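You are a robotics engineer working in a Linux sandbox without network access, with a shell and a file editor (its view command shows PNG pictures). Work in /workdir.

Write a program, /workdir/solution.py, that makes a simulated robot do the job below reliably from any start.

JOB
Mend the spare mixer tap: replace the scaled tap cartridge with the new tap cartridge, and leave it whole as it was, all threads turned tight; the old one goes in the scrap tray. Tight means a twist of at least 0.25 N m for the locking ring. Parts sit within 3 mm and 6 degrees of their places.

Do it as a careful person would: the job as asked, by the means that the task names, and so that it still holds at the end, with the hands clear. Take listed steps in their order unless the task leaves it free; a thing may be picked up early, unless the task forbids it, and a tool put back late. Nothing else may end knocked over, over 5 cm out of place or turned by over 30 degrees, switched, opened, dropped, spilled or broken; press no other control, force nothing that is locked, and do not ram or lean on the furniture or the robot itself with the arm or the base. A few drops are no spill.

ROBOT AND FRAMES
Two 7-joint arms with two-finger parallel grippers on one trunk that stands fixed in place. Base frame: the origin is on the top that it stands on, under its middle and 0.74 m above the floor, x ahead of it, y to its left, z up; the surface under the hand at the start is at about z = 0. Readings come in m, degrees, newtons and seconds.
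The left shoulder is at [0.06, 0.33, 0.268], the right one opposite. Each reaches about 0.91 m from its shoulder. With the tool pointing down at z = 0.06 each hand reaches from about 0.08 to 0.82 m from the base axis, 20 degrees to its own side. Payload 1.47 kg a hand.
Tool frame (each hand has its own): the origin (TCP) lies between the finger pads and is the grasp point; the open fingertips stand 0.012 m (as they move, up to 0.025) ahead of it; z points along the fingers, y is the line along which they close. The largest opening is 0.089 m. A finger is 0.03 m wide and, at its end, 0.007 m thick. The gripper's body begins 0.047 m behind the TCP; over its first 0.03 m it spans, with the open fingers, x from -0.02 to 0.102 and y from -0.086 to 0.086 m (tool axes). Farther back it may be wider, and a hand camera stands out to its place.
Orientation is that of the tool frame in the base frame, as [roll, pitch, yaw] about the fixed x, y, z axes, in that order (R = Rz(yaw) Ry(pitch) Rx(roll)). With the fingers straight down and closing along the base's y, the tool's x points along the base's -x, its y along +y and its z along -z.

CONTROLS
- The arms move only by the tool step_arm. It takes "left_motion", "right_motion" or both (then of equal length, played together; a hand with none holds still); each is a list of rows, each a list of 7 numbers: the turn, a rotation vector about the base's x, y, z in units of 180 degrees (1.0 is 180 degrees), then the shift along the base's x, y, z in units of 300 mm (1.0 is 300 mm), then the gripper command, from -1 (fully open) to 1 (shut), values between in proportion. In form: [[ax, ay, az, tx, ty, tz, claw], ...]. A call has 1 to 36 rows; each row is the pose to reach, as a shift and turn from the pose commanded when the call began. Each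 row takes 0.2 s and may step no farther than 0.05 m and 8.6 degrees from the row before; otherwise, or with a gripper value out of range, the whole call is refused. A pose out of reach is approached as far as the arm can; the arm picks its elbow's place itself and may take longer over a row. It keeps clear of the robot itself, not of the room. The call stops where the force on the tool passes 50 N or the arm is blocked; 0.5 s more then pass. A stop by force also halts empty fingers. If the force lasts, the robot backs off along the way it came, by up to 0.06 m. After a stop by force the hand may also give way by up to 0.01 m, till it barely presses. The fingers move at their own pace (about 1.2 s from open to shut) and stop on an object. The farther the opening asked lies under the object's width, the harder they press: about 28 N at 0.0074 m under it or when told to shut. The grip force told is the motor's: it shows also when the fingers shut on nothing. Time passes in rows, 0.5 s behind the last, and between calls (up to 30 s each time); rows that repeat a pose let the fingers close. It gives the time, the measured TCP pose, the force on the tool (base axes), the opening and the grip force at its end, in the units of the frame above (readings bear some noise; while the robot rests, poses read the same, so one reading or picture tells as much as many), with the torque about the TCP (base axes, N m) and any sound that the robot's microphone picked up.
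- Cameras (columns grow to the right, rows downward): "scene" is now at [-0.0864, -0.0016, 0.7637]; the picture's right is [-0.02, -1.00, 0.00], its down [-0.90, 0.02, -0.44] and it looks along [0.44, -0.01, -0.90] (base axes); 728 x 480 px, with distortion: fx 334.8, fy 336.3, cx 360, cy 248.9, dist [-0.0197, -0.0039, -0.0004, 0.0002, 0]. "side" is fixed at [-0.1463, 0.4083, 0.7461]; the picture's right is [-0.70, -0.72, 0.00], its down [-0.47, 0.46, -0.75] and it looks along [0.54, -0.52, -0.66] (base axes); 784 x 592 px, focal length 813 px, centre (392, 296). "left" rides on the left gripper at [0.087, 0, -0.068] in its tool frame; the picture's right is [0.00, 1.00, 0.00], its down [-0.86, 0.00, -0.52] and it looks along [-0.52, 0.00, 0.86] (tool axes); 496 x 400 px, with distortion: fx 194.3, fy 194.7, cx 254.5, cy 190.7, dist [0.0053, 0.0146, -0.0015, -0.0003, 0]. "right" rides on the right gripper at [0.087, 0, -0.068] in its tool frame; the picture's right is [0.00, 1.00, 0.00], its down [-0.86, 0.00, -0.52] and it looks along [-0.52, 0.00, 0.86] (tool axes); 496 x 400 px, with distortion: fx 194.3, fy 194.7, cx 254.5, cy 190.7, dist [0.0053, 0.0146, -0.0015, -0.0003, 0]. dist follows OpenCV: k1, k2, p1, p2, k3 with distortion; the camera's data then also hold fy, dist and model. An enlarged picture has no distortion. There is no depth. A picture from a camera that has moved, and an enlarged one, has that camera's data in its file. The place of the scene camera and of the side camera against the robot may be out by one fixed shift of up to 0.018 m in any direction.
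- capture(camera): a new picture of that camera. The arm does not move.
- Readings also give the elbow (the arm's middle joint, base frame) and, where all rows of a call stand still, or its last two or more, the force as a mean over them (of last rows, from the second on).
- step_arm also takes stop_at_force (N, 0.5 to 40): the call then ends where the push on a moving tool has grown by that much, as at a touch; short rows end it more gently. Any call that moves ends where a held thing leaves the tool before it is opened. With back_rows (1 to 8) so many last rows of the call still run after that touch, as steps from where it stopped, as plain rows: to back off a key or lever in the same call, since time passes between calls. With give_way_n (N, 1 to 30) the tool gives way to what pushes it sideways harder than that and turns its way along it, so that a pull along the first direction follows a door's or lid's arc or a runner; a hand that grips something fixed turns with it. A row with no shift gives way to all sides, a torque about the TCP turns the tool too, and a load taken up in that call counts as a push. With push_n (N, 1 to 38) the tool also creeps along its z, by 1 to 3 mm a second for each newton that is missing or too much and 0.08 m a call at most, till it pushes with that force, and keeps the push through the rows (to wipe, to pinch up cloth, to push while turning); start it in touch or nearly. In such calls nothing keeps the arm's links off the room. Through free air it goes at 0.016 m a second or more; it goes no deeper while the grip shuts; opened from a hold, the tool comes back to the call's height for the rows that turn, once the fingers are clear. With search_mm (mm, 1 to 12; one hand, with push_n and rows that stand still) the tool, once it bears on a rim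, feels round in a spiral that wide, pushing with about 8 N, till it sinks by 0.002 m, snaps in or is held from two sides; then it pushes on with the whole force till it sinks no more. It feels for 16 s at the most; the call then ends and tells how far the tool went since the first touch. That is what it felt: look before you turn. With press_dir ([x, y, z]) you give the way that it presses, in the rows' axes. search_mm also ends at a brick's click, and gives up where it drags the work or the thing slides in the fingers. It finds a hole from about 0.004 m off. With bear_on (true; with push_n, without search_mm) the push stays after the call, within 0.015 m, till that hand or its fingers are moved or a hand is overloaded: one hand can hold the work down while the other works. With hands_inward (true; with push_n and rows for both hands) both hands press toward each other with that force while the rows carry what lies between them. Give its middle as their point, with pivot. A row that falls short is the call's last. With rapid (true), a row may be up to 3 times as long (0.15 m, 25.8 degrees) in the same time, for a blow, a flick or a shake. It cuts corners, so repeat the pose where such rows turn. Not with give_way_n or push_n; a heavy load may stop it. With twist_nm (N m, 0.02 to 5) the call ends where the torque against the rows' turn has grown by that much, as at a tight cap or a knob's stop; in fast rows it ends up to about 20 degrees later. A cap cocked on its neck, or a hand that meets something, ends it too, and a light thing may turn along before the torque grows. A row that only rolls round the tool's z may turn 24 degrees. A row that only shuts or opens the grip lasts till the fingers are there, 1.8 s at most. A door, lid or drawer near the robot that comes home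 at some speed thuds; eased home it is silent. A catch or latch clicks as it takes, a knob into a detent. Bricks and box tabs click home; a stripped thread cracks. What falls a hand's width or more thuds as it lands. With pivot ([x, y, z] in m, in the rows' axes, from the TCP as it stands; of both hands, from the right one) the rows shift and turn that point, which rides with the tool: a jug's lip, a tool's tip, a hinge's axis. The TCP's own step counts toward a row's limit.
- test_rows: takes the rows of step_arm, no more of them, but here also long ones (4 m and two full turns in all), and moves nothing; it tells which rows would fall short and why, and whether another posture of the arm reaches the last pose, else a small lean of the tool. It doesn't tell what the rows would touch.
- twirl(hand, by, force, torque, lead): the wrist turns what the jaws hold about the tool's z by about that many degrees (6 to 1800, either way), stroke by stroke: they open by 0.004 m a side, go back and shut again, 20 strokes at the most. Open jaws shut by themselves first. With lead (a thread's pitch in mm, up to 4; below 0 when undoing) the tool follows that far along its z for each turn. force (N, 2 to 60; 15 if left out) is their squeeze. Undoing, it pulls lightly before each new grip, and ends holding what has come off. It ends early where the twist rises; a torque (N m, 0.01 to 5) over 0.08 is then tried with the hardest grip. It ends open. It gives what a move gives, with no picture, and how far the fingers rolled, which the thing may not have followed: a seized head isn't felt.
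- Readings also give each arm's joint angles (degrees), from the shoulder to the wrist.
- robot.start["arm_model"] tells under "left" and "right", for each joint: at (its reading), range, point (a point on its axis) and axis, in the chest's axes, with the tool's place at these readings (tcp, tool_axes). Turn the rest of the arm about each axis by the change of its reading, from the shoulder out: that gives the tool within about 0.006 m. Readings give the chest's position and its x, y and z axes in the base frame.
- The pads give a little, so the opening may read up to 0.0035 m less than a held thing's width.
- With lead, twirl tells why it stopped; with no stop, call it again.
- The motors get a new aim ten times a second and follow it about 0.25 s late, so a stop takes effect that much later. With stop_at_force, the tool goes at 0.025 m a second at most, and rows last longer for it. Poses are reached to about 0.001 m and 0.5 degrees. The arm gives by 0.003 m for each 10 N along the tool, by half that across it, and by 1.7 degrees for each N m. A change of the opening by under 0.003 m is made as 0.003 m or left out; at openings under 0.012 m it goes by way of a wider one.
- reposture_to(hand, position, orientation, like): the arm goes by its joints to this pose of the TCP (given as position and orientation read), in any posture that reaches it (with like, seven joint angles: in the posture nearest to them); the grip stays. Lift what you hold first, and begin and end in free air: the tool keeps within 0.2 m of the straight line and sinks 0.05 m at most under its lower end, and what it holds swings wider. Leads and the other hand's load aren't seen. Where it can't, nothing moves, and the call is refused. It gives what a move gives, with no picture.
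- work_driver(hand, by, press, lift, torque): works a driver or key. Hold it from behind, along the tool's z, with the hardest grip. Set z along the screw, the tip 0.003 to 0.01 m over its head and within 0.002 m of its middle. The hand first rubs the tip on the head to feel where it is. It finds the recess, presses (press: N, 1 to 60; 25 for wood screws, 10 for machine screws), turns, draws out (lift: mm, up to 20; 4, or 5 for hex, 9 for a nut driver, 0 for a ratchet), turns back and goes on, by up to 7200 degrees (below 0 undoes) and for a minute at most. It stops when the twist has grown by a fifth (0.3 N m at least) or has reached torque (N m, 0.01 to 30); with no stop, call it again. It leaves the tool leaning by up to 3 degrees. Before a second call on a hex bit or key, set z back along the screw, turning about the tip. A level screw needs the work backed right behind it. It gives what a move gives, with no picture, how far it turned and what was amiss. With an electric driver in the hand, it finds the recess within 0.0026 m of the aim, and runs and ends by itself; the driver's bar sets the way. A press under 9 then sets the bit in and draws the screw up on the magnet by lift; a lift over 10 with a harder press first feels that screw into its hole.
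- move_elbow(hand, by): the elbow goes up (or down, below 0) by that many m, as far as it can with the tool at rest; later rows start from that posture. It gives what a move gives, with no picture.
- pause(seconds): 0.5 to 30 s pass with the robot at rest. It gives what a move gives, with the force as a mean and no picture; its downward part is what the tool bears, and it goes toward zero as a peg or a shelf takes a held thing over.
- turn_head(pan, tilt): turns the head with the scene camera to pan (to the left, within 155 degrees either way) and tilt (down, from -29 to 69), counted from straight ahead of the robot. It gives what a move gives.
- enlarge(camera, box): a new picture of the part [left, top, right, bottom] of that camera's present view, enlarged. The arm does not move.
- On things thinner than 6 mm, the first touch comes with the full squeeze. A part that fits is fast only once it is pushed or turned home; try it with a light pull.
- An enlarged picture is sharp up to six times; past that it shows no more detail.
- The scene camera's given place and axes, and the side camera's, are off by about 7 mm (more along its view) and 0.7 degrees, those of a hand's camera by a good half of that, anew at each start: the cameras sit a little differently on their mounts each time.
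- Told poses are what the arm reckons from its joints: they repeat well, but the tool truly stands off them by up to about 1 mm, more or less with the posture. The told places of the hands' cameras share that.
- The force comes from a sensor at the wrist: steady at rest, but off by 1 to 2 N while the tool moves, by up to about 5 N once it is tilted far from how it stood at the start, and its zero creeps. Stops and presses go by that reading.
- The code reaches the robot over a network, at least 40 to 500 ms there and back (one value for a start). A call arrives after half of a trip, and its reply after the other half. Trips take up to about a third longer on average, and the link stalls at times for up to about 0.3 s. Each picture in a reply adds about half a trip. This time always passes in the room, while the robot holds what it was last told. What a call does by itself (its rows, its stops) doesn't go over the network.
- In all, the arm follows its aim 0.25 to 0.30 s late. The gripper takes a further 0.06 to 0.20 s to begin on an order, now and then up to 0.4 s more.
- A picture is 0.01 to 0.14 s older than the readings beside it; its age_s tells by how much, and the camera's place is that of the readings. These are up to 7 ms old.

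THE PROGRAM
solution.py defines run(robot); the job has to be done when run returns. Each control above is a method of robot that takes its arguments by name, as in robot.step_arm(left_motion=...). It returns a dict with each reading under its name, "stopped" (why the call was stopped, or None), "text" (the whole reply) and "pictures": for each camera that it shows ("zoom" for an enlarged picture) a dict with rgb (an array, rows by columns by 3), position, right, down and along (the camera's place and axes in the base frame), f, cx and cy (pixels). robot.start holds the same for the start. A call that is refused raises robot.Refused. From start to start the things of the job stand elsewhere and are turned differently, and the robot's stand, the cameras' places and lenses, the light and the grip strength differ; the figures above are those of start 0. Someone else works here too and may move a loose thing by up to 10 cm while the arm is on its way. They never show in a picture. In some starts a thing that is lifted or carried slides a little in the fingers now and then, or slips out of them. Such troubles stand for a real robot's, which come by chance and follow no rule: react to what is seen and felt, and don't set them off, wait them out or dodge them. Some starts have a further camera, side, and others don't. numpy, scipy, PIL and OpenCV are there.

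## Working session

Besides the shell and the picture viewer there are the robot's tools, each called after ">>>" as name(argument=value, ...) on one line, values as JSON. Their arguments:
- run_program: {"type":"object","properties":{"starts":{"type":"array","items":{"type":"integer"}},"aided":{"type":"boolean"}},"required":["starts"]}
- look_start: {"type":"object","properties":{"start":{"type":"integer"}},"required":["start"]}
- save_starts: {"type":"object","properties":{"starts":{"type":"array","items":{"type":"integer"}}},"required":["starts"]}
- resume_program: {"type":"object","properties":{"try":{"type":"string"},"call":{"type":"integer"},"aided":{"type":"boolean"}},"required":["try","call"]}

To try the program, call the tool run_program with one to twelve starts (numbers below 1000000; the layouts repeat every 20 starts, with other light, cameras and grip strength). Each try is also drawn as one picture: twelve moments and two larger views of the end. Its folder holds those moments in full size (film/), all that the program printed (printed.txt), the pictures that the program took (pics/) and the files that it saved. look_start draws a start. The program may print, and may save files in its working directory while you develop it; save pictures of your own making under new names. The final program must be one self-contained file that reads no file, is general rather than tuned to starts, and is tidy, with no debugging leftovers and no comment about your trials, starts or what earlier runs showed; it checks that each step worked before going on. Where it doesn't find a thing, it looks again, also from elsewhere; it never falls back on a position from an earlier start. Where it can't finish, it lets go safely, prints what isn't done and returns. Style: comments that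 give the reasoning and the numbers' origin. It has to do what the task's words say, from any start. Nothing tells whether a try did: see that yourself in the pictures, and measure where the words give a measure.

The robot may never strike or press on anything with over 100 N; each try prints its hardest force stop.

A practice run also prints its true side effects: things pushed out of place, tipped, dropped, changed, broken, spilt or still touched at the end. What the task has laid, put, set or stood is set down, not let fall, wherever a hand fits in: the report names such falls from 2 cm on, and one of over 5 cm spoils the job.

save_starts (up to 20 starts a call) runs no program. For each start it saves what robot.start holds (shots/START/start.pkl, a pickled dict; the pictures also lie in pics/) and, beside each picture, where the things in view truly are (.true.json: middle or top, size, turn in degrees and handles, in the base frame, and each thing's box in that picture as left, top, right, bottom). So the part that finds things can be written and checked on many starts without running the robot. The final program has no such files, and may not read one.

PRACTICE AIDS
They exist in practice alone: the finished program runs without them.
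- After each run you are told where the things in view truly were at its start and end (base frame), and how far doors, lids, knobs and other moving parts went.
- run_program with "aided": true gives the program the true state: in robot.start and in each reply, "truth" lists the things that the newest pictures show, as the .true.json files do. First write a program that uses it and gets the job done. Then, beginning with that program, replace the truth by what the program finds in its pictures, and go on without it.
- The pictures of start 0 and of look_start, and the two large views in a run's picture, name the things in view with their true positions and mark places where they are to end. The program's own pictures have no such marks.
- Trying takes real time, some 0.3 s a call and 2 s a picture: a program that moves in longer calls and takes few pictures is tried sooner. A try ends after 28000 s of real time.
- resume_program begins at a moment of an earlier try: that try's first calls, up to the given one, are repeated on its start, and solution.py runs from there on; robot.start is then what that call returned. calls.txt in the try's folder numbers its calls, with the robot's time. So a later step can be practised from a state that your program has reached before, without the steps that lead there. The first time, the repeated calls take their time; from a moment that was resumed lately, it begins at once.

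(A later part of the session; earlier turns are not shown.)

```bash
cd /workdir; cat dev/v2/p4_robot.py
```

```text
# --------------------------------------------------------------------- robot

OPEN = 0.089                                    # the largest finger gap
GIVE = np.array([0.15, 0.15, 0.3]) * MM         # how far a hand that points down gives, per newton


class Rig:
    """The robot, with its latest readings and the sounds heard so far."""

    def __init__(self, robot):
        self.robot, self.readings, self.sounds = robot, robot.start, []

    def call(self, control, **arguments):
        reply = getattr(self.robot, control)(**arguments)
        if "left_position" in reply:
            self.readings = reply
        self.sounds += [line for line in reply["text"].splitlines() if line.startswith("heard")]
        return reply


class Hand:
    def __init__(self, rig, name):
        self.rig, self.name, self.side = rig, name, 1 if name == "left" else -1
        self.shoulder = np.array([0.06, 0.33 * self.side, 0.268])
        self.asked_gap = self.gap if self.read("finger_force") < 5 else 0.0
        self.tare()

    def read(self, what):
        return self.rig.readings[f"{self.name}_{what}"]

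    @property
    def pose(self):
        rot = Rotation.from_euler("xyz", self.read("orientation"), degrees=True).as_matrix()
        return Pose(rot, np.array(self.read("position")))

    @property
    def gap(self):
        return self.read("finger_gap")

    def tare(self):
        """The wrist sensor's zero creeps, so it is taken anew just before each contact."""
        self.zero = np.r_[self.read("contact_force"), self.read("wrist_torque")]

    @property
    def force(self):
        return self.read("contact_force") - self.zero[:3]

    @property
    def twist(self):
        return self.read("wrist_torque")[2] - self.zero[5]

    def row(self, shift, spin):
        claw = np.clip(1 - 2 * self.asked_gap / OPEN, -1, 1)
        return [float(value) for value in (*np.divide(spin, 180), *np.divide(shift, 0.3), claw)]

    def move(self, shift=STILL, spin=STILL, gap=None, step=0.035, rate=8, rest=0, **stops):
        """Shift and turn, step and rate to a row, then rest some rows. Tells why it stopped."""
        if gap is not None:
            self.asked_gap = gap
        count = int(np.clip(np.ceil(max(length(shift) / step, length(spin) / rate)), 1, 36 - rest))
        shares = np.minimum(np.arange(1, count + rest + 1) / count, 1)
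        rows = [self.row(share * shift, share * spin) for share in shares]
        return self.rig.call("step_arm", **{self.name + "_motion": rows}, **stops)["stopped"]

    def go(self, pose, **how):
        return self.move(pose.pos - self.pose.pos, self.pose.turn_to(pose), **how)

    def is_at(self, pose, within=0.8 * MM):
        return length(pose.pos - self.pose.pos) < within and length(self.pose.turn_to(pose)) < 0.5

    def settle(self, pose):
        """Work off the last millimetre, which a long move leaves."""
        for _ in range(3):
            if not self.is_at(pose):
                self.go(pose, rest=1)

    def yield_and_feed(self, rise):
        """Go up or down a little, and sideways as far as the work pushes the hand."""
        self.move(at(np.clip(self.force, -8, 8) * GIVE, rise), rest=2)
        return self.force[2]

    def load(self, push=0.0):
        """Move till the hand presses down with this force, and with none sideways."""
        for _ in range(6):
            excess = self.force - UP * push
            if length(excess) < 4:
                return
            self.move(np.clip(excess, -14, 14) * GIVE, rest=2)

    def azimuth(self, pos):
        return bearing(pos - self.shoulder)

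    def roll(self, pose):
        """The last joint's angle at a pose, give or take the elbow's swing."""
        return wrap(pose.yaw - self.azimuth(pose.pos))

    def route(self, start, end, least=1):
        """Poses along a straight line, turning the way round that the last joint allows."""
        first = self.azimuth(start.pos) + self.side * self.read("joint angles")[6]
        first += wrap(start.yaw - first)
        sweep = self.azimuth(end.pos) + self.roll(end) - first
        shares = np.linspace(0, 1, max(least, int(abs(sweep) // 170) + 1) + 1)[1:]
        return [Pose(turn(UP, sweep * (share - 1)) @ end.rot, start.pos + share * (end.pos - start.pos))
                for share in shares]

    def stretch(self, pose):
        """Distance from the shoulder to the wrist: the arm spans 0.18 to 0.64 m.

        In the arm model the wrist lies 0.247 m behind the TCP and 0.076 m off the tool's axis.
        """
        wrist = pose.inverse()(self.shoulder) + UP * 0.247
        return np.hypot(length(wrist[:2]) - 0.076, wrist[2])

    def reaches(self, poses):
        """Whether the arm can go through these poses. Turns add up, also beyond half a turn."""
        rows, last = [], STILL
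        for pose in poses:
            spin = self.pose.turn_to(pose)
            other_way = spin * (1 - 360 / max(length(spin), 1e-6))
            last = spin if length(spin - last) < length(other_way - last) else other_way
            rows.append(self.row(pose.pos - self.pose.pos, last))
        return "every row is in reach" in self.rig.call("test_rows", **{self.name + "_motion": rows})["text"]


class Eyes:
    """Takes views with the scene camera and the left hand's camera."""

    def __init__(self, rig, hand):
        self.rig, self.hand = rig, hand
        self.wide = {name: rig.readings["pictures"][name] for name in ("scene", "left")}
        self.mount = hand.pose.inverse() @ self.told(self.wide["left"])
        self.fix = upright(STILL)      # how the hand camera sits against its told pose

    @staticmethod
    def told(picture):
        axes = np.column_stack([picture["right"], picture["down"], picture["along"]])
        return Pose(Rotation.from_matrix(axes).as_matrix(), np.array(picture["position"]))

    def view(self, name, picture, rgb, screens):
        camera = self.told(picture) @ self.fix if name == "left" else self.told(picture)
        return View(name, rgb, picture["f"], (picture["cx"], picture["cy"]), camera, screens)

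    def look(self, name, screens=()):
        picture = self.wide[name] = self.rig.call("capture", camera=name)["pictures"][name]
        plain = np.array([[picture["f"], 0, picture["cx"]], [0, picture["f"], picture["cy"]], [0, 0, 1]])
        lens = plain.copy()
        lens[1, 1] = picture.get("fy", picture["f"])
        bend = cv2.initUndistortRectifyMap(lens, np.array(picture.get("dist", np.zeros(5)), float), None,
                                           plain, picture["rgb"].shape[1::-1], cv2.CV_32FC1)
        rgb = cv2.remap(picture["rgb"], *bend, cv2.INTER_LINEAR, borderMode=cv2.BORDER_REPLICATE)
        return self.view(name, picture, rgb, screens)

    def zoom(self, name, point, size, screens=()):
        """An enlarged view, about size metres high, round a point."""
        wide = self.wide[name]
        camera = self.hand.pose @ self.mount @ self.fix if name == "left" else self.told(wide)
        seen = camera.inverse()(point)
        scale, bounds = wide["f"] / max(seen[2], 0.05), np.array(wide["rgb"].shape[1::-1])
        half = bounds * np.clip(size * scale / bounds[1], 1 / 6, 0.9) / 2     # sharp up to six times
        middle = np.clip(seen[:2] * scale + (wide["cx"], wide["cy"]), half, bounds - half)
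        box = [int(value) for value in (*(middle - half), *(middle + half))]
        picture = self.rig.call("enlarge", camera=name, box=box)["pictures"]["zoom"]
        return self.view(name, picture, picture["rgb"], screens)

    def calibrate(self, sightings):
        """Correct the hand camera's pose so that several (view, pose) of the fitted handle agree.

        The camera is out by about 4 mm and 0.4 degrees, far more than the parts' play allows.
        Gives the tap's pose and the misfit that is left.
        """
        marks = circle(20, 31, count=4) * MM

        def fix(x):
            return Pose(Rotation.from_rotvec(x[3:6], degrees=True).as_matrix(), x[:3] * MM)

        def handle(x):
            return upright(at(x[6:8] * MM, HANDLE.seat), x[8])

        def misfits(x):
            errors = []
            for view, pose in sightings:
                seen = view.camera.inverse()(pose(marks))
                due = (view.camera @ self.fix.inverse() @ fix(x)).inverse()(handle(x)(marks))
                errors.append((due * seen[:, 2:] / due[:, 2:] - seen)[:, :2] / (0.1 * MM))
            return np.r_[np.ravel(errors), x[:3] / 4, x[3:6] / 0.4]
        first = sightings[0][1]
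        result = least_squares(misfits, np.r_[np.zeros(6), first.pos[:2] / MM, first.yaw])
        self.fix = fix(result.x)
        return handle(result.x).shifted(-UP * HANDLE.seat), np.std(result.fun[:-6]) * 0.1 * MM


class Room:
    """Distances to the things around. Each counts as solid down to the table, so a hand that
    is clear at some pose is clear all the way up from there."""

    CELL, CORNER, COUNT = 0.005, np.array([0, -0.55, 0]), np.array([170, 260, 76])

    def __init__(self, things):
        tops = np.full(self.COUNT[:2], -1)
        for shape, pose in things:
            x, y, z = self.cells(pose(shape.skin(0.8 * self.CELL)))
            np.maximum.at(tops, (x, y), z)
        self.distance = ndimage.distance_transform_edt(np.arange(self.COUNT[2]) > tops[..., None], self.CELL)

    def cells(self, points):
        return tuple(np.clip(np.rint((points - self.CORNER) / self.CELL).astype(int), 0, self.COUNT - 1).T)

    def clearance(self, points):
        return self.distance[self.cells(points)].min()
```

```bash
cd /workdir; sed -n 1,380p dev/v2/p5_job.py
```

```text
# ----------------------------------------------------------------------- job

TRAVEL = 0.25           # TCP height at which a held part clears the tap
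STAND_OFF = 0.065       # a part is looked at from this far behind its grip
SLACK = 0.018           # how much wider than a part the fingers open
TRAY_FLOOR, BLOCK_TOP = 0.004, 0.036
THREAD = 0.006          # length of the ring's thread; its pitch is 1.5 mm
STROKE = 240            # of the wrist's 350 degrees; turns the ring 1 mm along its thread


class Mishap(Exception):
    """A step went wrong; it may be tried again after a new look."""


class Failed(Exception):
    """The job cannot go on."""


class Job:
    """The left hand does the work. The right one holds the tap down while parts are pulled off."""

    def __init__(self, robot):
        self.rig = Rig(robot)
        self.left, self.right = Hand(self.rig, "left"), Hand(self.rig, "right")
        self.eyes = Eyes(self.rig, self.left)
        self.tap = None                             # pose of the tap
        self.fitted = [OLD, RING, DOME, HANDLE]     # the parts on it, from the bottom up
        self.loose = {}                             # part -> pose, of those that stand about
        self.around = {POSTS: upright(STILL)}       # shape -> pose, of trays and leaflet
        self.held, self.in_hand = None, None        # the carried part, and its pose in the tool frame
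        self.way_out = []                           # the right hand's way back from the spout
        self.bench = []                             # places on the table, away from its edges

    # ---- what is where

    def things(self, but=()):
        """(shape, pose) of all that is known to stand on the table."""
        things = [(shape, pose) for shape, pose in self.around.items() if shape not in but]
        things += [(part.shape, pose) for part, pose in self.loose.items() if part not in but]
        if self.tap and "tap" not in but:
            things.append((tap_shape([part for part in self.fitted if part not in but]), self.tap))
        if "right" not in but:
            things.append((hand_shape(self.right.gap), self.right.pose))
        return things

    def screens(self, *but):
        """All that may hide the things named from a camera."""
        screens = self.things(but) + [(hand_shape(self.left.gap, camera=False), self.left.pose)]
        if self.held and self.held not in but:
            screens.append((self.held.shape, self.left.pose @ self.in_hand))
        return screens

    def floor(self, places):
        """Height of what a thing would stand on at these places."""
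        heights = np.zeros(np.shape(places)[:-1])
        for tray in {PARTS_TRAY, SCRAP_TRAY} & set(self.around):
            inside = np.abs(self.around[tray].inverse()(places)[..., :2]).max(-1) < 0.1
            heights = np.where(inside, TRAY_FLOOR, heights)
        if self.tap:
            local = self.tap.inverse()(places)
            inside = (np.abs(local[..., 0] - 0.03) < 0.09) & (np.abs(local[..., 1]) < 0.06)
            heights = np.where(inside, BLOCK_TOP, heights)
        return heights

    def probe(self, gap):
        """Points on the left hand and what it carries, in the tool frame."""
        points = hand_shape(gap).skin(0.012)
        return np.vstack([points, self.in_hand(self.held.shape.skin(0.01))]) if self.held else points

    # ---- moving about

    def grips(self, part):
        return abs(self.left.gap - part.width) < 0.004

    def steer(self, pose, **how):
        """Move the left hand where it should meet nothing."""
        stopped = self.left.go(pose, **how)
        if self.held and not self.grips(self.held):
            raise Mishap(f"the {self.held.name} left the fingers")
        if stopped:
            raise Mishap("the hand met something on its way")
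        if length(self.left.pose.pos - pose.pos) > 0.01:
            raise Mishap("the arm fell short")

    def rise(self, height=TRAVEL):
        if self.left.pose.pos[2] < height - 0.005:
            self.steer(self.left.pose.raised_to(height), step=0.015 if self.held else 0.03)

    def cross(self, pose, gap=None):
        """Go straight up, then across to above a pose, at the lowest height that clears all.

        Nothing moves unless the arm can go the whole way and down to the pose; tells whether it can.
        """
        room, probe = Room(self.things()), self.probe(max(self.left.gap, gap or 0))
        for height in np.arange(TRAVEL, 0.38, 0.04):
            start, end = self.left.pose.raised_to(height), pose.raised_to(height)
            if min(room.clearance(way(probe)) for way in self.left.route(start, end, 30)) > 0.014:
                break
        route = self.left.route(start, end)
        if not self.left.reaches([start, *self.left.route(start, end, 6), pose]):
            return False
        self.rise(height)
        for way in route:
            self.steer(way, gap=gap)
        return True

    def travel(self, pose, gap=None):
        if not self.cross(pose, gap):
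            raise Mishap("the arm cannot go where it should")
        if not self.left.is_at(pose, 0.002):
            self.steer(pose, step=0.025)

    def choose(self, options, gap, room):
        """Of (tool pose, cost) options take the cheapest that is clear and in reach; go above it."""
        probe, ranked = self.probe(gap), []
        for pose, cost in options:
            roll, stretch = abs(self.left.roll(pose)), self.left.stretch(pose)
            if roll < 155 and 0.18 < stretch < 0.64:
                clear = room.clearance(pose(probe))
                cramp = 20 * max(0, 0.025 - clear) + 3 * max(0, 0.24 - stretch, stretch - 0.59)
                if clear > 0.007:
                    ranked.append((cost + cramp + 0.0003 * roll, pose))
        ranked = [pose for _, pose in sorted(ranked, key=lambda entry: entry[0])]
        for _ in range(12):
            if not ranked:
                break
            pose = ranked[0]
            if self.cross(pose, None if self.held else gap):
                return pose
            ranked = [other for other in ranked
                      if length(other.pos - pose.pos) > 0.03 or length(other.turn_to(pose)) > 25]
        raise Mishap("no pose for the hand is both clear and in reach")

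    def hover(self, point, height, roll=0):
        """Bring the hand over a point, or near that; tells whether the arm could."""
        azimuth = self.left.azimuth(point)
        out = np.clip(length((point - self.left.shoulder)[:2]), 0.25, 0.62)
        pose = Pose(pointing_down(azimuth + roll), at(self.left.shoulder + heading(azimuth) * out, height))
        if self.held is HANDLE:     # its lever hides what lies straight below
            pose = pose.shifted(0.09 * pose.rot[:, 1] * np.sign(pose.rot[:, 1] @ (self.left.shoulder - pose.pos)))
        if not self.cross(pose):
            return False
        self.steer(pose, step=0.025, rest=1)      # at rest, as a picture is a little older than its pose
        return True

    def park(self, hand):
        """Out to the side, above the leaflet's top and out of the scene camera's way."""
        place = np.array([0.33, 0.45 * hand.side, 0.36])
        pose = Pose(pointing_down(hand.azimuth(place) - 110 * hand.side), place)
        if not hand.is_at(pose, 0.01):
            start = hand.pose.raised_to(0.33)
            if any(hand.go(way) for way in [start, *hand.route(start, pose)]):
                raise Mishap(f"the {hand.name} hand met something on its way out")

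    # ---- finding things

    def outlooks(self, near, but):
        """Wide views: from over the place where a thing was last known, then from the head,
        then from over the whole table."""
        for roll in (-100, 100, 0) if near is not None else ():
            if self.hover(near, 0.3, roll):
                yield self.eyes.look("left", self.screens(*but)), grid(at(near, 0), 0.17, 0.006)
        table = grid(np.array([0.4, 0.05, 0]), 0.6, 0.006)
        table = table[np.abs(table[:, 0] - 0.4) < 0.33]
        for pan in (0, 25):
            yield self.overview(pan, but), table
        for y, roll in itertools.product((0.35, 0.1, -0.15), (-100, 100)):
            if self.hover(np.array([0.35, y, 0]), 0.33, roll):
                yield self.eyes.look("left", self.screens(*but)), grid(np.array([0.35, y, 0]), 0.25, 0.006)

    def overview(self, pan, but=()):
        self.let_tap_go()
        self.park(self.left)
        self.park(self.right)
        if length(np.subtract(self.rig.readings["head pan, tilt"], (pan, 62))) > 1:
            self.rig.call("turn_head", pan=pan, tilt=62)
        return self.eyes.look("scene", self.screens(*but))

    def seek(self, shapes, rots, near, but, least, spacing=1, on_top=False):
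        """Pose of a standing thing, which may have any of these shapes; None if it is not found.

        What a wide view suggests counts only once an enlarged view bears it out.
        """
        yaw = 5 * (len(rots) > 1)
        for view, places in self.outlooks(near, but):
            step = 0.006 * spacing
            places = places[(np.rint((places - places[0]) / 0.006) % spacing == 0).all(-1)]
            places = places + UP * self.floor(places)[:, None] * on_top
            hints = [(match, shape) for shape in shapes
                     for match in view.search(shape, rots, places, step, sliding(step / 2, yaw), 0.0015, 8)]
            for hint, shape in sorted(hints, key=lambda entry: -entry[0].score)[:3]:
                if hint.score > 0.12:
                    size = max(1.3 * shape.extent, 0.12)
                    close = self.eyes.zoom(view.name, hint.pose(shape.middle), size, self.screens(*but))
                    match = close.refine(shape, hint.pose, sliding(0.002, yaw / 2), 0.002, size / 250)
                    if match.score > least:
                        return match.pose
        return None

    def find_tap(self, unsure=None):
        """Find the tap wherever it stands; the part named may or may not be on it."""
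        shapes = [tap_shape(self.fitted)]
        if unsure:
            rest = [part for part in self.fitted if part is not unsure]
            shapes = [tap_shape(rest), tap_shape(rest + [unsure])]
        if self.tap:
            pose = self.seek(shapes, yaws(self.tap.yaw - 40, self.tap.yaw + 41, 10), self.tap.pos, ["tap"], 0.25)
        else:
            pose = self.seek(shapes, yaws(0, 360, 10), None, ["tap"], 0.25, spacing=2)
        if not pose:
            raise Failed("the tap was not found")
        self.tap = pose

    def find_loose(self, part, near):
        rots = yaws(0, 360, 15 if part is HANDLE else 360)
        pose = self.seek([part.shape], rots, near, [part], 0.35, on_top=True)
        if not pose:
            raise Failed(f"the {part.name} was not found")
        self.loose[part] = pose

    def measure_tap(self, without=None):
        """Measure the tap's axis from where the hand is."""
        parts = [part for part in self.fitted if part is not without]
        view = self.eyes.zoom("left", at(self.tap.pos, 0.14), 0.13, self.screens("tap"))
        if without:
            view.screens.append((without.shape, self.tap.shifted(UP * without.seat)))
        places = grid(self.tap.pos, 0.01, 0.002)
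        match = view.search(tap_shape(parts), [self.tap.rot], places, 0.002, sliding(0.001))[0]
        if match.score < 0.28:
            raise Mishap("the tap is not where it was")
        self.tap = match.pose
        return view

    def measure_spout(self):
        """Measure which way the tap points, from the long edges of its block and spout."""
        view = self.eyes.zoom("left", self.tap(np.array([0.03, 0, 0.08])), 0.25, self.screens("tap"))
        match = view.refine(tap_shape(self.fitted), self.tap, sliding(0.001, 3), 0.002, 0.0007)
        if match.score < 0.25:
            raise Mishap("the tap is not where it was")
        self.tap = Pose(match.pose.rot, self.tap.pos)

    def measure_on_tap(self, part):
        """Match of a part on the tap's axis, at whatever height it sits."""
        view = self.measure_tap(without=part)
        view.screens = self.screens(part)
        places = self.tap.pos + UP * np.arange(part.seat - 0.002, part.entry + 0.003, 0.001)[:, None]
        moves, rots = [(UP * 0.001, STILL)], [self.tap.rot]
        if part is HANDLE:
            moves, rots = moves + [(STILL, UP * 5)], yaws(self.tap.yaw, self.tap.yaw + 360, 10)
        return view.search(part.shape, rots, places, 0.002, moves)[0]

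    def measure_loose(self, part, pose):
        """Measure a standing part from where the hand is."""
        view = self.eyes.zoom("left", pose(part.shape.middle), 0.12, self.screens(part))
        rots = yaws(pose.yaw - 20, pose.yaw + 21, 10) if part is HANDLE else [pose.rot]
        places = grid(at(pose.pos, self.floor(pose.pos)), 0.02, 0.0025)
        match = view.search(part.shape, rots, places, 0.0025, sliding(0.0012, 5 * (part is HANDLE)))[0]
        if match.score < 0.35:
            raise Mishap(f"the {part.name} is not where it was")
        self.loose[part] = match.pose
        return match.pose

    def measure_in_hand(self):
        """See how the carried part sits in the fingers: it may slide and tip between the pads."""
        part, tool = self.held, self.left.pose
        pose, (x, y, z) = tool @ self.in_hand, tool.rot.T
        view = self.eyes.zoom("left", pose(part.shape.middle), 0.11, self.screens(part))
        places = np.array([pose.pos + x * a + z * b for a in np.arange(-6, 7, 2) * MM
                           for b in np.arange(-12, 15, 2) * MM])
        moves = [(x * MM, STILL), (y * MM / 2, STILL), (z * MM, STILL), (STILL, y * 3)]
        moves += [(STILL, pose.rot[:, 2] * 3)] * (part is HANDLE)
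        match = view.search(part.shape, [pose.rot], places, 0.002, moves, keep=3)[0]
        if match.score < 0.3:
            raise Mishap(f"the {part.name} does not sit in the fingers as it should")
        # Less than this is within the measurement's own error, and the grip is the better guide.
        if length(match.pose.pos - pose.pos) > 1.5 * MM or length(match.pose.turn_to(pose)) > 1.8:
            centred = match.pose.shifted(-y * ((match.pose(UP * part.height / 2) - tool.pos) @ y))
            self.in_hand = tool.inverse() @ centred
        return tool @ self.in_hand

    def measure_tray(self, tray):
        """Measure a tray from where the hand is; look for it if it is not there."""
        pose = self.around[tray]
        view = self.eyes.look("left", self.screens(tray))
        match = view.search(tray, yaws(pose.yaw - 8, pose.yaw + 9, 4), grid(pose.pos, 0.03, 0.005), 0.005,
                            sliding(0.003, 2), 0.0015, 2)[0]
        pose = match.pose if match.score > 0.45 else self.seek([tray], yaws(0, 90, 8), pose.pos, [tray], 0.4, 2)
        if not pose:
            raise Failed("a tray was not found again")
        self.around[tray] = pose

    def map_bench(self):
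        """Places at least 6 cm from where the table's own colour ends, as the head sees it."""
        view = self.overview(0)
        places = grid(np.array([0.35, 0.25, 0]), 0.5, 0.01).reshape(101, 101, 3)
        hues = view.sample(view.hues(), places)
        shown = view.shows(places.reshape(-1, 3)).reshape(101, 101)
        bare = shown & (self.floor(places) == 0)
        wood = length(hues - np.median(hues[bare & (length(places - self.tap.pos) < 0.2)], axis=0)) < 0.13
        table = wood | ~bare & view.covers(places)
        table = ndimage.distance_transform_edt(ndimage.binary_closing(table, iterations=2), 0.01) > 0.06
        self.bench = places[table & (wood & bare | (self.floor(places) == TRAY_FLOOR))]

    def survey(self):
        for shape, rots in ((LEAFLET, yaws(-150, -29, 5)), (PARTS_TRAY, yaws(0, 90, 8)), (SCRAP_TRAY, yaws(0, 90, 8))):
            pose = self.seek([shape], rots, None, [shape], 0.35, spacing=3)
            if pose:
                self.around[shape] = pose
        if SCRAP_TRAY not in self.around:
            raise Failed("the scrap tray was not found")
        self.find_tap()
        self.find_loose(NEW, None)
        self.map_bench()

    def calibrate(self):
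        """Look at the handle from five sides and heights: that gives the hand camera's true pose
        and the tap's. The head camera is out by up to 2 cm, so the rest is measured anew too."""
        sightings, wides = [], []
        for roll, height in ((-130, 0.33), (-130, 0.235), (-45, 0.27), (45, 0.33), (130, 0.33)):
            pose = Pose(pointing_down(self.left.azimuth(self.tap.pos) + roll), at(self.tap.pos, height))
            self.travel(pose, OPEN)
            self.left.move(rest=2)
            handle, reach = self.tap.shifted(UP * HANDLE.seat), 0.015 if sightings else 0.04
            view = self.eyes.zoom("left", handle(UP * HANDLE.height), 0.06 + 2 * reach, self.screens("tap"))
            match = view.search(HANDLE.shape, yaws(handle.yaw - 8, handle.yaw + 9, 8), grid(handle.pos, reach, 0.003),
                                0.003, sliding(0.0015, 4, 0.004), 0.0002)[0]
            if match.score < 0.4:
                raise Mishap("the tap is not where it was")
            if not sightings:
                self.tap = upright(at(match.pose.pos, 0), match.pose.yaw)
            sightings.append((view, match.pose))
            if height > 0.3:
                wides.append((self.eyes.look("left"), self.left.pose))
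        self.tap, misfit = self.eyes.calibrate(sightings)
        if misfit > 0.7 * MM:
            raise Mishap("the views of the tap do not agree")
        for thing in [shape for shape in self.around if shape is not POSTS] + [NEW]:
            places, shape = (self.loose, NEW.shape) if thing is NEW else (self.around, thing)
            best = Match(places[thing], 0.35)
            for view, tool in wides:
                view.camera = tool @ self.eyes.mount @ self.eyes.fix
                view.screens = self.things([thing]) + [(hand_shape(OPEN, camera=False), tool)]
                match = view.search(shape, [best.pose.rot], grid(places[thing].pos, 0.03, 0.005), 0.005,
                                    sliding(0.003, 0 if thing is NEW else 2), 0.0015, 2)[0]
                best = max(best, match, key=lambda entry: entry.score)
            places[thing] = best.pose

    # ---- the right hand

    def hold_tap(self):
        """Grip the spout from its end, leaning out of the left hand's way.

        The tap stands loose and weighs less than the pull that its parts need. The spout climbs
        at 12 degrees; 66 mm from the tap's axis its middle is 87 mm high.
        """
        if self.way_out:
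            return
        hand, spout = self.right, self.tap.yaw
        outward, sideways = heading(spout), heading(spout + 90)
        # The left hand watches from the side, in case the tap is moved meanwhile.
        watch = self.tap.pos - 0.19 * outward
        self.travel(Pose(pointing_down(spout + 180 if abs(self.left.roll(upright(watch, spout + 180))) < 150
                                       else spout + 130), at(watch, 0.3)))
        start = Pose(pointing_down(min(spout + 10, -70)), np.array([0.36, -0.2, 0.36]))
        for way in hand.route(hand.pose, start):
            hand.go(way, gap=0.045)
        room, probe = Room(self.things(["tap", "right"])), hand_shape(0.045).skin(0.012)
        leans = [(46, 26), (46, 35), (45, 45), (42, 60), (39, 60)]
        back = [(46, -35), (46, -25)]       # toward the robot: better for a spout that points ahead
        for tilt, side in back + leans if spout > -65 else leans + back:
            rot = turn(turn(sideways, -12) @ outward, -side) @ turn(sideways, tilt) @ pointing_down(spout)
            grip = Pose(rot, at(self.tap.pos, 0.087) + 0.066 * outward - 0.008 * rot[:, 2])
            before = grip.shifted(-0.05 * rot[:, 2])
            away = UP + 0.35 * outward + sideways * np.sign(side) * max(0, abs(side) - 28) / 55
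            way = [before.shifted(0.16 * away), before.shifted(0.08 * away), before, grip]
            if (min(room.clearance(pose(probe)) for pose in way) > 0.007
                    and hand.reaches(way + [grip.shifted(-0.008 * UP)])):
                break
        else:
```

```bash
cd /workdir; sed -n '381,$p' dev/v2/p5_job.py; cat dev/v2/harness.py; cat dev/v2/rep.sh; cat dev/v2/ed.py
```

```text
            raise Failed("the right hand cannot reach the spout")
        self.way_out = [way[0]]
        hand.go(way[0])
        self.measure_spout()
        self.way_out = [before, way[0]]
        if hand.go(before, step=0.025) or hand.go(grip, step=0.005, stop_at_force=6):
            self.let_tap_go()
            raise Mishap("the right hand met something on its way to the spout")
        hand.settle(grip)
        hand.tare()
        hand.move(gap=0)
        if abs(hand.gap - 0.0228) > 0.004:
            self.let_tap_go()
            raise Mishap("the right hand missed the spout")

    def let_tap_go(self):
        if self.way_out:
            if self.right.asked_gap == 0:
                self.right.load(0)
                self.right.move(gap=0.045)
            for pose in self.way_out:
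                self.right.go(pose, step=0.02)
            self.way_out = []
            self.park(self.right)

    # ---- gripping and letting go

    def grips_on(self, part, pose, azimuths):
        """Tool poses that grip a standing part from above."""
        return [Pose(pointing_down(azimuth), pose.pos + UP * part.grip) for azimuth in azimuths]

    def azimuths(self, part, pose):
        """The fingers must pass the handle's lever; the other parts are round."""
        if part is HANDLE:
            return [pose.yaw + off for off in (0, 180, 15, -15, 165, 195)]
        return np.arange(0, 360, 15)

    def close_on(self, part, grip):
        """Come down round a part from the stand-off, feeling for anything in the way, and grip."""
        self.left.settle(grip.shifted(-STAND_OFF * grip.rot[:, 2]))
        self.steer(grip, step=0.005, stop_at_force=6)
        self.left.settle(grip)
        self.left.tare()
        self.left.move(gap=0)
        if not self.grips(part):
            raise Mishap(f"the fingers missed the {part.name}")

    def grip_on_tap(self, part, roll=None):
        """Grip the top part on the tap. Gives how far it sits above its seat."""
        seat = self.tap.shifted(UP * part.seat)
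        azimuths = self.azimuths(part, seat) if roll is None else [self.left.azimuth(seat.pos) + roll]
        options = [(grip, 0.0005 * length(self.left.pose.turn_to(grip))) for grip in self.grips_on(part, seat, azimuths)]
        grip = self.choose(options, part.width + SLACK, Room(self.things(["tap", "right"])))
        self.steer(grip.raised_to(TRAVEL), rest=1)
        match = self.measure_on_tap(part)
        if match.score < 0.3:
            raise Mishap(f"the {part.name} is not on the tap")
        proud = match.pose.pos[2] - part.seat
        proud *= proud > 1.5 * MM
        pose = Pose(match.pose.rot, at(self.tap.pos, part.seat + proud))
        grip = Pose(pose.rot @ seat.rot.T @ grip.rot, pose.pos + UP * part.grip)
        self.steer(grip.shifted(UP * STAND_OFF))
        self.close_on(part, grip)
        self.in_hand = self.left.pose.inverse() @ pose
        return proud

    def pick_up(self, part):
        """Grip a part that stands on the table or in a tray, and lift it."""
        pose = self.loose[part]
        options = [(grip, 0.0) for grip in self.grips_on(part, pose, self.azimuths(part, pose))]
        if part is HANDLE:      # the wrist must be able to turn the lever over the spout later
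            later = [self.left.roll(self.tap @ pose.inverse() @ grip) for grip, _ in options]
            options = [(grip, 0.0005 * abs(roll) + (abs(roll) > 150)) for (grip, _), roll in zip(options, later)]
        grip = self.choose(options, part.width + SLACK, Room(self.things([part])))
        self.steer(grip.shifted(-STAND_OFF * grip.rot[:, 2]), step=0.025, rest=1)
        seen = self.measure_loose(part, pose)
        if length(seen.pos - pose.pos) > 0.012:
            return self.pick_up(part)       # what was clear there need not be clear here
        self.close_on(part, seen @ pose.inverse() @ grip)
        self.held, self.in_hand = part, self.left.pose.inverse() @ self.loose.pop(part)
        self.rise()

    def let_go(self, part):
        """Take the load off, open, and draw back along the fingers."""
        self.left.load(0)
        self.held = None
        self.left.move(gap=part.width + SLACK)
        self.steer(self.left.pose.shifted(-STAND_OFF * self.left.pose.rot[:, 2]), step=0.02, rest=1)

    def set_down(self, places, costs):
        """Stand the carried part at the best of these places, and see that it stands."""
        part = self.held
        self.measure_in_hand()
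        tools = [upright(STILL, yaw) @ self.in_hand.inverse() for yaw in np.arange(0, 360, 30)]
        options = [(tool.shifted(at(place, floor)), cost)
                   for place, floor, cost in zip(places, self.floor(places), costs) for tool in tools]
        tool = self.choose(options, part.width + SLACK, Room(self.things()))
        pose = tool @ self.in_hand
        # A part may have slid a centimetre on the way, so the last 2 cm are felt for.
        self.steer(tool.shifted(UP * 0.02), step=0.025, rest=2)
        self.left.tare()
        touched = self.left.move(-UP * 0.032, step=0.002, stop_at_force=3)
        if not self.grips(part):
            raise Mishap(f"the {part.name} left the fingers")
        if not touched or abs(self.measure_in_hand().pos[2] - pose.pos[2]) > 0.004:
            self.bench = self.bench[length((self.bench - pose.pos)[:, :2]) > 0.06]
            raise Mishap(f"the {part.name} did not come down on a level top")
        self.loose[part] = pose
        self.let_go(part)
        self.measure_loose(part, pose)

    def set_aside(self):
        """Stand the carried part near the tap, where the arm is at ease and neighbours leave room."""
        places = self.bench[length((self.bench - self.left.shoulder)[:, :2]) > 0.3]
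        places = places[(places[:, 0] > 0.12) & (length((places - self.tap.pos)[:, :2]) > 0.14)]
        places = places[places[:, 1] > self.tap.pos[1] + 0.05]      # the other side is the right arm's
        if SCRAP_TRAY in self.around:
            places = places[length(places - self.around[SCRAP_TRAY].pos) > 0.2]
        for pose in self.loose.values():
            places = places[length((places - pose.pos)[:, :2]) > 0.1]
        costs = length(places - self.tap.pos)
        nearest = np.argsort(costs)[:900]
        self.set_down(places[nearest], costs[nearest])

    # ---- taking the tap apart

    def pull(self, part):
        """Draw a pushed-on part off, with the tap borne down by 22 N against the pull."""
        self.right.load(22)
        start, way = self.left.pose.pos[2], 0.038 if part is OLD else 0.004
        for _ in range(40):
            risen = self.left.pose.pos[2] - start
            if risen > way and self.left.force[2] > -2.5:
                return
            if self.left.force[2] < -42 or not self.grips(part):
                break
            self.left.yield_and_feed(0.002 if risen < 0.002 else 0.004)
        raise Mishap(f"the {part.name} did not come off")

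    def regrip_ring(self, roll, proud):
        """Let go of the ring, roll the wrist back, and grip it again, centred on the tap's axis."""
        grip = Pose(pointing_down(self.left.azimuth(self.tap.pos) + roll),
                    at(self.tap.pos, RING.seat + RING.grip + proud))
        self.left.move(gap=RING.width + 0.012)
        back = self.left.route(self.left.pose, grip, 8)
        self.left.move(spin=sum(a.turn_to(b)[2] for a, b in zip([self.left.pose] + back, back)) * UP, rate=20)
        self.left.go(grip, rest=1)
        self.left.tare()
        self.left.move(gap=0)
        if not self.grips(RING):
            raise Mishap("the fingers missed the locking ring")
        self.in_hand = self.left.pose.inverse() @ self.tap.shifted(UP * (RING.seat + proud))

    def unscrew(self, proud):
        """Undo the ring stroke by stroke, until a light tug lifts it."""
        self.right.load(8)
        for stroke in range(10):
            # The first stroke is slower: it has to break the ring loose.
            if self.left.move(UP * MM, UP * STROKE, rate=16 if stroke else 8):
                raise Mishap("the locking ring would not turn")
            proud = min(proud + MM, THREAD)
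            if proud > THREAD - 1.5 * MM:
                height = self.left.pose.pos[2]
                self.left.move(UP * 0.0035, rest=2)
                if self.left.pose.pos[2] - height > 0.002 and self.left.force[2] > -4:
                    return
                self.left.move(-UP * 0.0035)
            self.regrip_ring(-STROKE / 2, proud)
        raise Mishap("the locking ring did not come off")

    def detach(self, part):
        self.hold_tap()
        if part is RING:
            self.unscrew(self.grip_on_tap(part, -STROKE / 2))
        else:
            self.grip_on_tap(part)
            self.pull(part)
        self.held = part
        self.fitted.remove(part)
        self.rise()

    def take_off(self, part):
        if part in self.fitted:
            self.detach(part)
        if self.held:
            self.set_aside()

    def scrap(self, part):
        """Stand the old cartridge well inside the scrap tray, and see both there."""
        if part in self.fitted:
            self.detach(part)
        self.let_tap_go()
        if not self.held and not self.in_scrap(part):
            self.pick_up(part)
        if self.held:
            self.hover(self.around[SCRAP_TRAY].pos, TRAVEL, 90)
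            self.measure_tray(SCRAP_TRAY)
            places = grid(STILL, 0.06, 0.01)
            self.set_down(self.around[SCRAP_TRAY](places), length(places))
        self.hover(self.loose[part].pos, TRAVEL, self.left.roll(self.left.pose))
        self.measure_tray(SCRAP_TRAY)
        if not self.in_scrap(part):
            raise Mishap("the old cartridge is not in the scrap tray")

    def in_scrap(self, part):
        middle = self.around[SCRAP_TRAY].inverse()(self.loose[part](part.shape.middle))
        return np.abs(middle[:2]).max() < 0.075

    # ---- putting it together

    def bring(self, part):
        """Bring the carried part straight over the tap's axis, just short of touching."""
        yaw = self.tap.yaw
        if part is not HANDLE:      # the ring arrives with the wrist wound up for its first stroke
            azimuth = self.left.azimuth(self.tap.pos) + (STROKE / 2 if part is RING else 0)
            yaw = azimuth - self.in_hand.inverse().yaw
        tool = upright(self.tap.pos, yaw) @ self.in_hand.inverse()
        # Seen from straight above, the part hides the tap.
        aside = tool.rot[:, 1] * np.sign(tool.rot[:, 1] @ (self.left.shoulder - tool.pos))
        self.travel(tool.shifted(0.06 * aside).raised_to(TRAVEL))
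        self.left.move(rest=1)
        self.measure_tap()
        if part is HANDLE:
            self.measure_spout()
            yaw = self.tap.yaw
        self.steer((upright(self.tap.pos, yaw) @ self.in_hand.inverse()).raised_to(TRAVEL), rest=1)
        self.measure_in_hand()
        tool = upright(at(self.tap.pos, part.entry + 0.004), yaw) @ self.in_hand.inverse()
        self.left.settle(tool.raised_to(TRAVEL))
        self.steer(tool, step=0.005, stop_at_force=4)
        self.left.move(rest=2)
        self.left.tare()

    def push(self, part, most):
        """Feed the gripped part down, giving way sideways, until it takes this force."""
        for _ in range(50):
            if self.left.yield_and_feed(-0.002) > most:
                return
            if not self.grips(part):
                raise Mishap(f"the {part.name} left the fingers")
            # By now the pads slide over the part, and the fingertips are about to meet the tap.
            if self.left.pose.pos[2] < part.seat + part.grip - 0.003:
                return

    def start_thread(self):
        """Lower the ring onto its thread. Its hole may catch on the cartridge; a twist frees it."""
        for _ in range(4):
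            self.push(RING, 5)
            if self.measure_in_hand().pos[2] < RING.seat + THREAD + 0.003:
                return
            self.left.move(spin=UP * 15)
            self.left.move(spin=-UP * 15)
            self.left.yield_and_feed(MM)
        raise Mishap("the locking ring did not come down to its thread")

    def screw(self, proud):
        """Run the ring down stroke by stroke, and tighten it."""
        for _ in range(12):
            self.regrip_ring(STROKE / 2, proud)
            # Near the seat it turns slowly, since a stop takes effect a quarter second late.
            pieces = 2 if proud < 2.5 * MM else 1
            for _ in range(pieces):
                if self.left.move(-UP * MM / pieces, -UP * STROKE / pieces, rate=8 / pieces, twist_nm=0.2):
                    if self.tighten():
                        return
                    break
            proud = max(proud - MM, 0)
        raise Mishap("the locking ring did not come tight")

    def tighten(self):
        """Turn on in small steps until the twist is well over the 0.25 N m asked for.

        The pads slip at about 0.5 N m, which spares the thread, and single readings scatter by
        0.2 N m while they do. So several must be high.
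        """
        twists = []
        for _ in range(12):
            self.left.move(spin=-UP * 2.5, rest=2)
            twists.append(self.left.twist)
            self.rig.call("pause", seconds=0.5)
            twists.append(self.left.twist)
            if np.sum(np.array(twists) > 0.42) >= 2:
                return True
        return np.sum(np.array(twists) > 0.3) >= 4

    def press(self, part):
        """Press a part home with the fingertips, which can push harder than the pads can hold.

        On the dome they stand either side of the cartridge. Push fits take up to about 35 N.
        """
        gap = 0.03 if part is DOME else 0.014
        top = Pose(pointing_down(self.left.pose.yaw), at(self.tap.pos, part.seat + part.height + fingertips(gap)))
        self.left.move(gap=gap)
        self.left.settle(top.shifted(UP * 0.03))
        self.left.tare()
        self.left.move(-UP * 0.036, step=0.003, stop_at_force=3)
        heard = len(self.rig.sounds)
        for _ in range(20):
            if self.left.yield_and_feed(-0.0015) > 40 or self.snapped(heard):
                break
        self.left.load(0)
        self.left.move(UP * 0.004)
        self.left.go(top.raised_to(TRAVEL), step=0.02, rest=1)

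    def snapped(self, since):
        return any("snap" in sound or "click" in sound for sound in self.rig.sounds[since:])

    def put_on(self, part):
        """Fit a part, make it fast, and see that it sits at its place."""
        heard = len(self.rig.sounds)
        if part in self.fitted:
            self.let_tap_go()
            self.grip_on_tap(part, STROKE / 2 if part is RING else None)
            self.held = part
        else:
            if not self.held:
                self.pick_up(part)
            self.let_tap_go()
            self.bring(part)
            self.fitted.append(part)
        if part is RING:
            self.start_thread()
            proud = np.clip((self.left.pose @ self.in_hand).pos[2] - RING.seat, 0, THREAD)
            self.left.load(0)
            self.held = None
            self.screw(proud)
        else:
            # The pads slide on the dome at 19 N and on the handle soon after; on the cartridge
            # the fingertips come to bear on its shoulder.
            self.push(part, {NEW: 36, DOME: 14, HANDLE: 20}[part])
        self.let_go(part)
        if part in (DOME, HANDLE) and not self.snapped(heard):
            self.press(part)
        self.left.move(gap=part.width + SLACK)
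        self.check_seated(part)

    def check_seated(self, part):
        self.steer(self.left.pose.raised_to(TRAVEL), rest=1)
        match = self.measure_on_tap(part)
        if match.score < 0.3:
            raise Mishap(f"the {part.name} is not on the tap")
        if part is HANDLE:
            self.measure_spout()
        # Within the 3 mm and 6 degrees asked for, with room for the measurement's error.
        if match.pose.pos[2] - part.seat > 0.002 or (part is HANDLE and abs(wrap(match.pose.yaw - self.tap.yaw)) > 4):
            self.detach(part)
            self.set_aside()
            raise Mishap(f"the {part.name} did not sit at its place")

    # ---- when a step goes wrong

    def regroup(self, part):
        """Get the hand clear, and find out anew where the tap and the part are."""
        self.rig.call("pause", seconds=2)       # what has fallen comes to rest
        last = self.loose[part].pos if part in self.loose else self.left.pose.pos
        if self.held and (not self.grips(self.held) or self.held in self.fitted):
            self.held = None
        if not self.held and self.left.asked_gap == 0:
            self.left.load(0)
            self.left.move(gap=max(part.width if part else 0, self.left.gap) + SLACK)
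        self.left.move(UP * 0.004)
        self.rise()
        if self.held or not part:
            self.find_tap()
            return
        if length((last - self.tap.pos)[:2]) < 0.1 or part in self.fitted:
            self.find_tap(unsure=part)
            self.fitted = [other for other in self.fitted if other is not part] + [part]
            self.loose.pop(part, None)
            self.hover(self.tap.pos, TRAVEL, self.left.roll(self.left.pose))
            if self.measure_on_tap(part).score > 0.3:
                return
            self.fitted.remove(part)
        self.loose.pop(part, None)
        self.find_loose(part, last)

    def insist(self, step, part=None):
        """Do a step; after a mishap look again and take it up from where things then are."""
        for attempt in range(6):
            try:
                if attempt:
                    self.regroup(part)
                return step(part) if part else step()
            except Mishap as mishap:
                reason = mishap
        raise Failed(reason)

    def wind_up(self):
        """Leave nothing in the hands, and both of them clear of the work."""
        def empty_left():
            if self.held and self.grips(self.held) and self.held not in self.fitted:
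                self.rise()
                self.set_aside()
            self.held = None
            if self.left.asked_gap == 0:
                self.left.load(0)
                self.left.move(gap=min(self.left.gap + SLACK, OPEN))
        for action in (empty_left, self.rise, self.let_tap_go, lambda: self.park(self.left)):
            try:
                action()
            except (Mishap, Failed, self.rig.robot.Refused) as error:
                print(f"While clearing away: {error}.")

    def steps(self):
        """(what it achieves, action) in order."""
        steps = [("find the things", self.survey), ("measure the tap", lambda: self.insist(self.calibrate))]
        for verb, step, parts in (("take off", self.take_off, (HANDLE, DOME, RING)), ("scrap", self.scrap, (OLD,)),
                                  ("fit", self.put_on, (NEW, RING, DOME, HANDLE))):
            steps += [(f"{verb} the {part.name}", functools.partial(self.insist, step, part)) for part in parts]
        return steps


def run(robot):
    job = Job(robot)
    steps = job.steps()
    try:
        while steps:
            steps[0][1]()
            steps.pop(0)
    except (Mishap, Failed, robot.Refused) as error:
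        print(f"Stopped: {error}. Not done: {'; '.join(name for name, _ in steps)}.")
    job.wind_up()
    if not steps:
        print("The tap has its new cartridge and is whole again; the old one is in the scrap tray.")


# ======================= development harness (not part of the final program) =======================
import pickle as _pk, time as _tm, traceback as _tb
_LOG=open('log.txt','w'); _J=[]; _N=[0,0]; _TRUTH={}
def _log(*a): print(*a,file=_LOG,flush=True)
def _fmt(v):
    if isinstance(v,Part): return v.name
    if isinstance(v,Match): return f'<{_fmt(v.pose)} s={v.score:.2f}>'
    if isinstance(v,Pose): return f'({v.pos[0]*1000:.1f},{v.pos[1]*1000:.1f},{v.pos[2]*1000:.1f}|{v.yaw:.1f},{min(v.tilt,180-v.tilt) if v.tilt>100 else v.tilt:.1f})'
    if isinstance(v,(float,np.floating)): return f'{v:.4g}'
    if isinstance(v,np.ndarray): return str(np.round(v,3).tolist()) if v.size<4 else f'[{len(v)}]'
    if isinstance(v,(list,tuple)): return '['+','.join(_fmt(x) for x in v)+']' if len(v)<4 else f'[{len(v)}]'
    if isinstance(v,(str,int,bool,type(None),np.bool_)): return str(v)
    return type(v).__name__
_D=[0]
def _wrap(cls,name,after=None):
    f=getattr(cls,name)
    def g(self,*a,**k):
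        _log('  '*_D[0]+f'{_N[0]} {name}({",".join(_fmt(x) for x in a)})'); _D[0]+=1
        try: r=f(self,*a,**k)
        except Exception as e:
            if not getattr(e,'_seen',0): e._seen=1; _log('  '*_D[0]+f'!! {type(e).__name__}: {e} | at {_fmt(_J[0].left.pose)} gap {_J[0].left.gap}')
            raise
        finally: _D[0]-=1
        t=(_fmt(r) if r is not None else '')+(' '+after(self) if after else '')
        if t: _log('  '*_D[0]+'  -> '+t)
        return r
    setattr(cls,name,g)
for _n in 'survey calibrate find_loose hold_tap let_tap_go grip_on_tap pick_up set_down pull unscrew take_off scrap bring push start_thread screw tighten press put_on check_seated regroup wind_up choose measure_on_tap measure_loose measure_in_hand seek let_go'.split():
    if hasattr(Job,_n): _wrap(Job,_n)
for _n in ('find_tap','measure_tap','measure_spout'): _wrap(Job,_n,lambda s:_fmt(s.tap))
_wrap(Job,'measure_tray',lambda s:_fmt(s.around[SCRAP_TRAY])); _wrap(Job,'map_bench',lambda s:str(len(s.bench)))
_wrap(Eyes,'calibrate',lambda s:_fmt(s.fix.pos*1000))
_call=Rig.call
def _c(self,control,**k):
    r=_call(self,control,**k); _N[0]+=1
    ex=[l[:150] for l in r['text'].split('\n') if not l.startswith(('left_','right_','time_s','chest','head','left joints','right joints')) and 'of its own' not in l and 'stops so far' not in l and l!='taken' and 'every row' not in l]
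    for t in r.get('truth') or []:
        if 'centre' in t: _TRUTH[t['name']]=t
    if control in('step_arm','pause') and _J:
        h=_J[0].right if 'right_motion' in k else _J[0].left
        _log('  '*_D[0]+f'. {_N[0]} {h.name[0]} {_fmt(h.pose)} F={np.round(h.force,1).tolist()} T={h.twist:.2f} g={h.gap} t={r["time_s"]} q={[round(x) for x in h.read("joint angles")]}')
    if ex: _log('  '*_D[0]+f'# {_N[0]} {control} {ex}')
    return r
Rig.call=_c
_view=Eyes.view
def _v(self,name,picture,rgb,screens):
    v=_view(self,name,picture,rgb,screens); v.k=_N[0]; v.im=np.ascontiguousarray(rgb[:,:,::-1])
    cv2.imwrite(f'raw{v.k:04d}.png',v.im)
    _pk.dump(dict(name=name,f=v.f,centre=v.centre,camera=tuple(v.camera),tool=tuple(self.hand.pose),gap=self.hand.gap,truth=dict(_TRUTH)),open(f'raw{v.k:04d}.pkl','wb'))
    return v
Eyes.view=_v
def _draw(v,shape,m,tag):
    _log('  '*_D[0]+f'~ v{v.k:04d} {tag}')
    if m.pose is not None:
        P,_,_=shape.outline(m.pose.inverse()(v.camera.pos)); ok=v.shows(m.pose(P),[(shape,m.pose)]); v.im=v.im.copy()
        for q in v.pixels(m.pose(P[ok])): cv2.circle(v.im,(int(q[0]*16),int(q[1]*16)),12,(0,255,0),-1,cv2.LINE_AA,4)
    cv2.imwrite(f'v{v.k:04d}.jpg',v.im)
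_search,_refine=View.search,View.refine; _IN=[0]
def _s(self,shape,*a,**k):
    _IN[0]+=1; t=_tm.process_time(); r=_search(self,shape,*a,**k); _IN[0]-=1
    sec=[m.score for m in r[1:] if length(m.pose.pos-r[0].pose.pos)>0.004]+[0]
    _draw(self,shape,r[0],f'search {_fmt(r[0])} 2nd {sec[0]:.2f} {_tm.process_time()-t:.1f}s'); return r
def _r(self,shape,*a,**k):
    r=_refine(self,shape,*a,**k)
    if not _IN[0]: _draw(self,shape,r,f'refine {_fmt(r)}')
    return r
View.search,View.refine=_s,_r
_init=Job.__init__
def _i(self,robot): _init(self,robot); _J.append(self)
Job.__init__=_i
_run=run
def run(robot):
    try: _run(robot)
    except Exception: _log(_tb.format_exc()); print(_tb.format_exc()[-700:])
    _log('END calls',_N[0],'cpu',_tm.process_time())
#!/bin/bash
# rep.sh NNN : short report on a batch
cd /workdir/runs
for d in $1_*; do echo "=== $d $(tail -1 $d/log.txt)"; grep -E '!!|leant|out of reach|thud|crack|left the tool|blocked|Traceback|Error|fall short' $d/log.txt | sed 's/^ *//' | cut -c1-${2:-190} | head -${3:-12}; done
def sub(f,a,b,n=1):
    f={'1':'p1_base.py','2':'p2_shapes.py','3':'p3_vision.py','4':'p4_robot.py','5':'p5_job.py','h':'harness.py'}.get(f,f)
    s=open('/workdir/dev/v2/'+f).read(); assert s.count(a)>=1,(f,a); assert n!=1 or s.count(a)==1,(f,a,s.count(a)); open('/workdir/dev/v2/'+f,'w').write(s.replace(a,b))
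```

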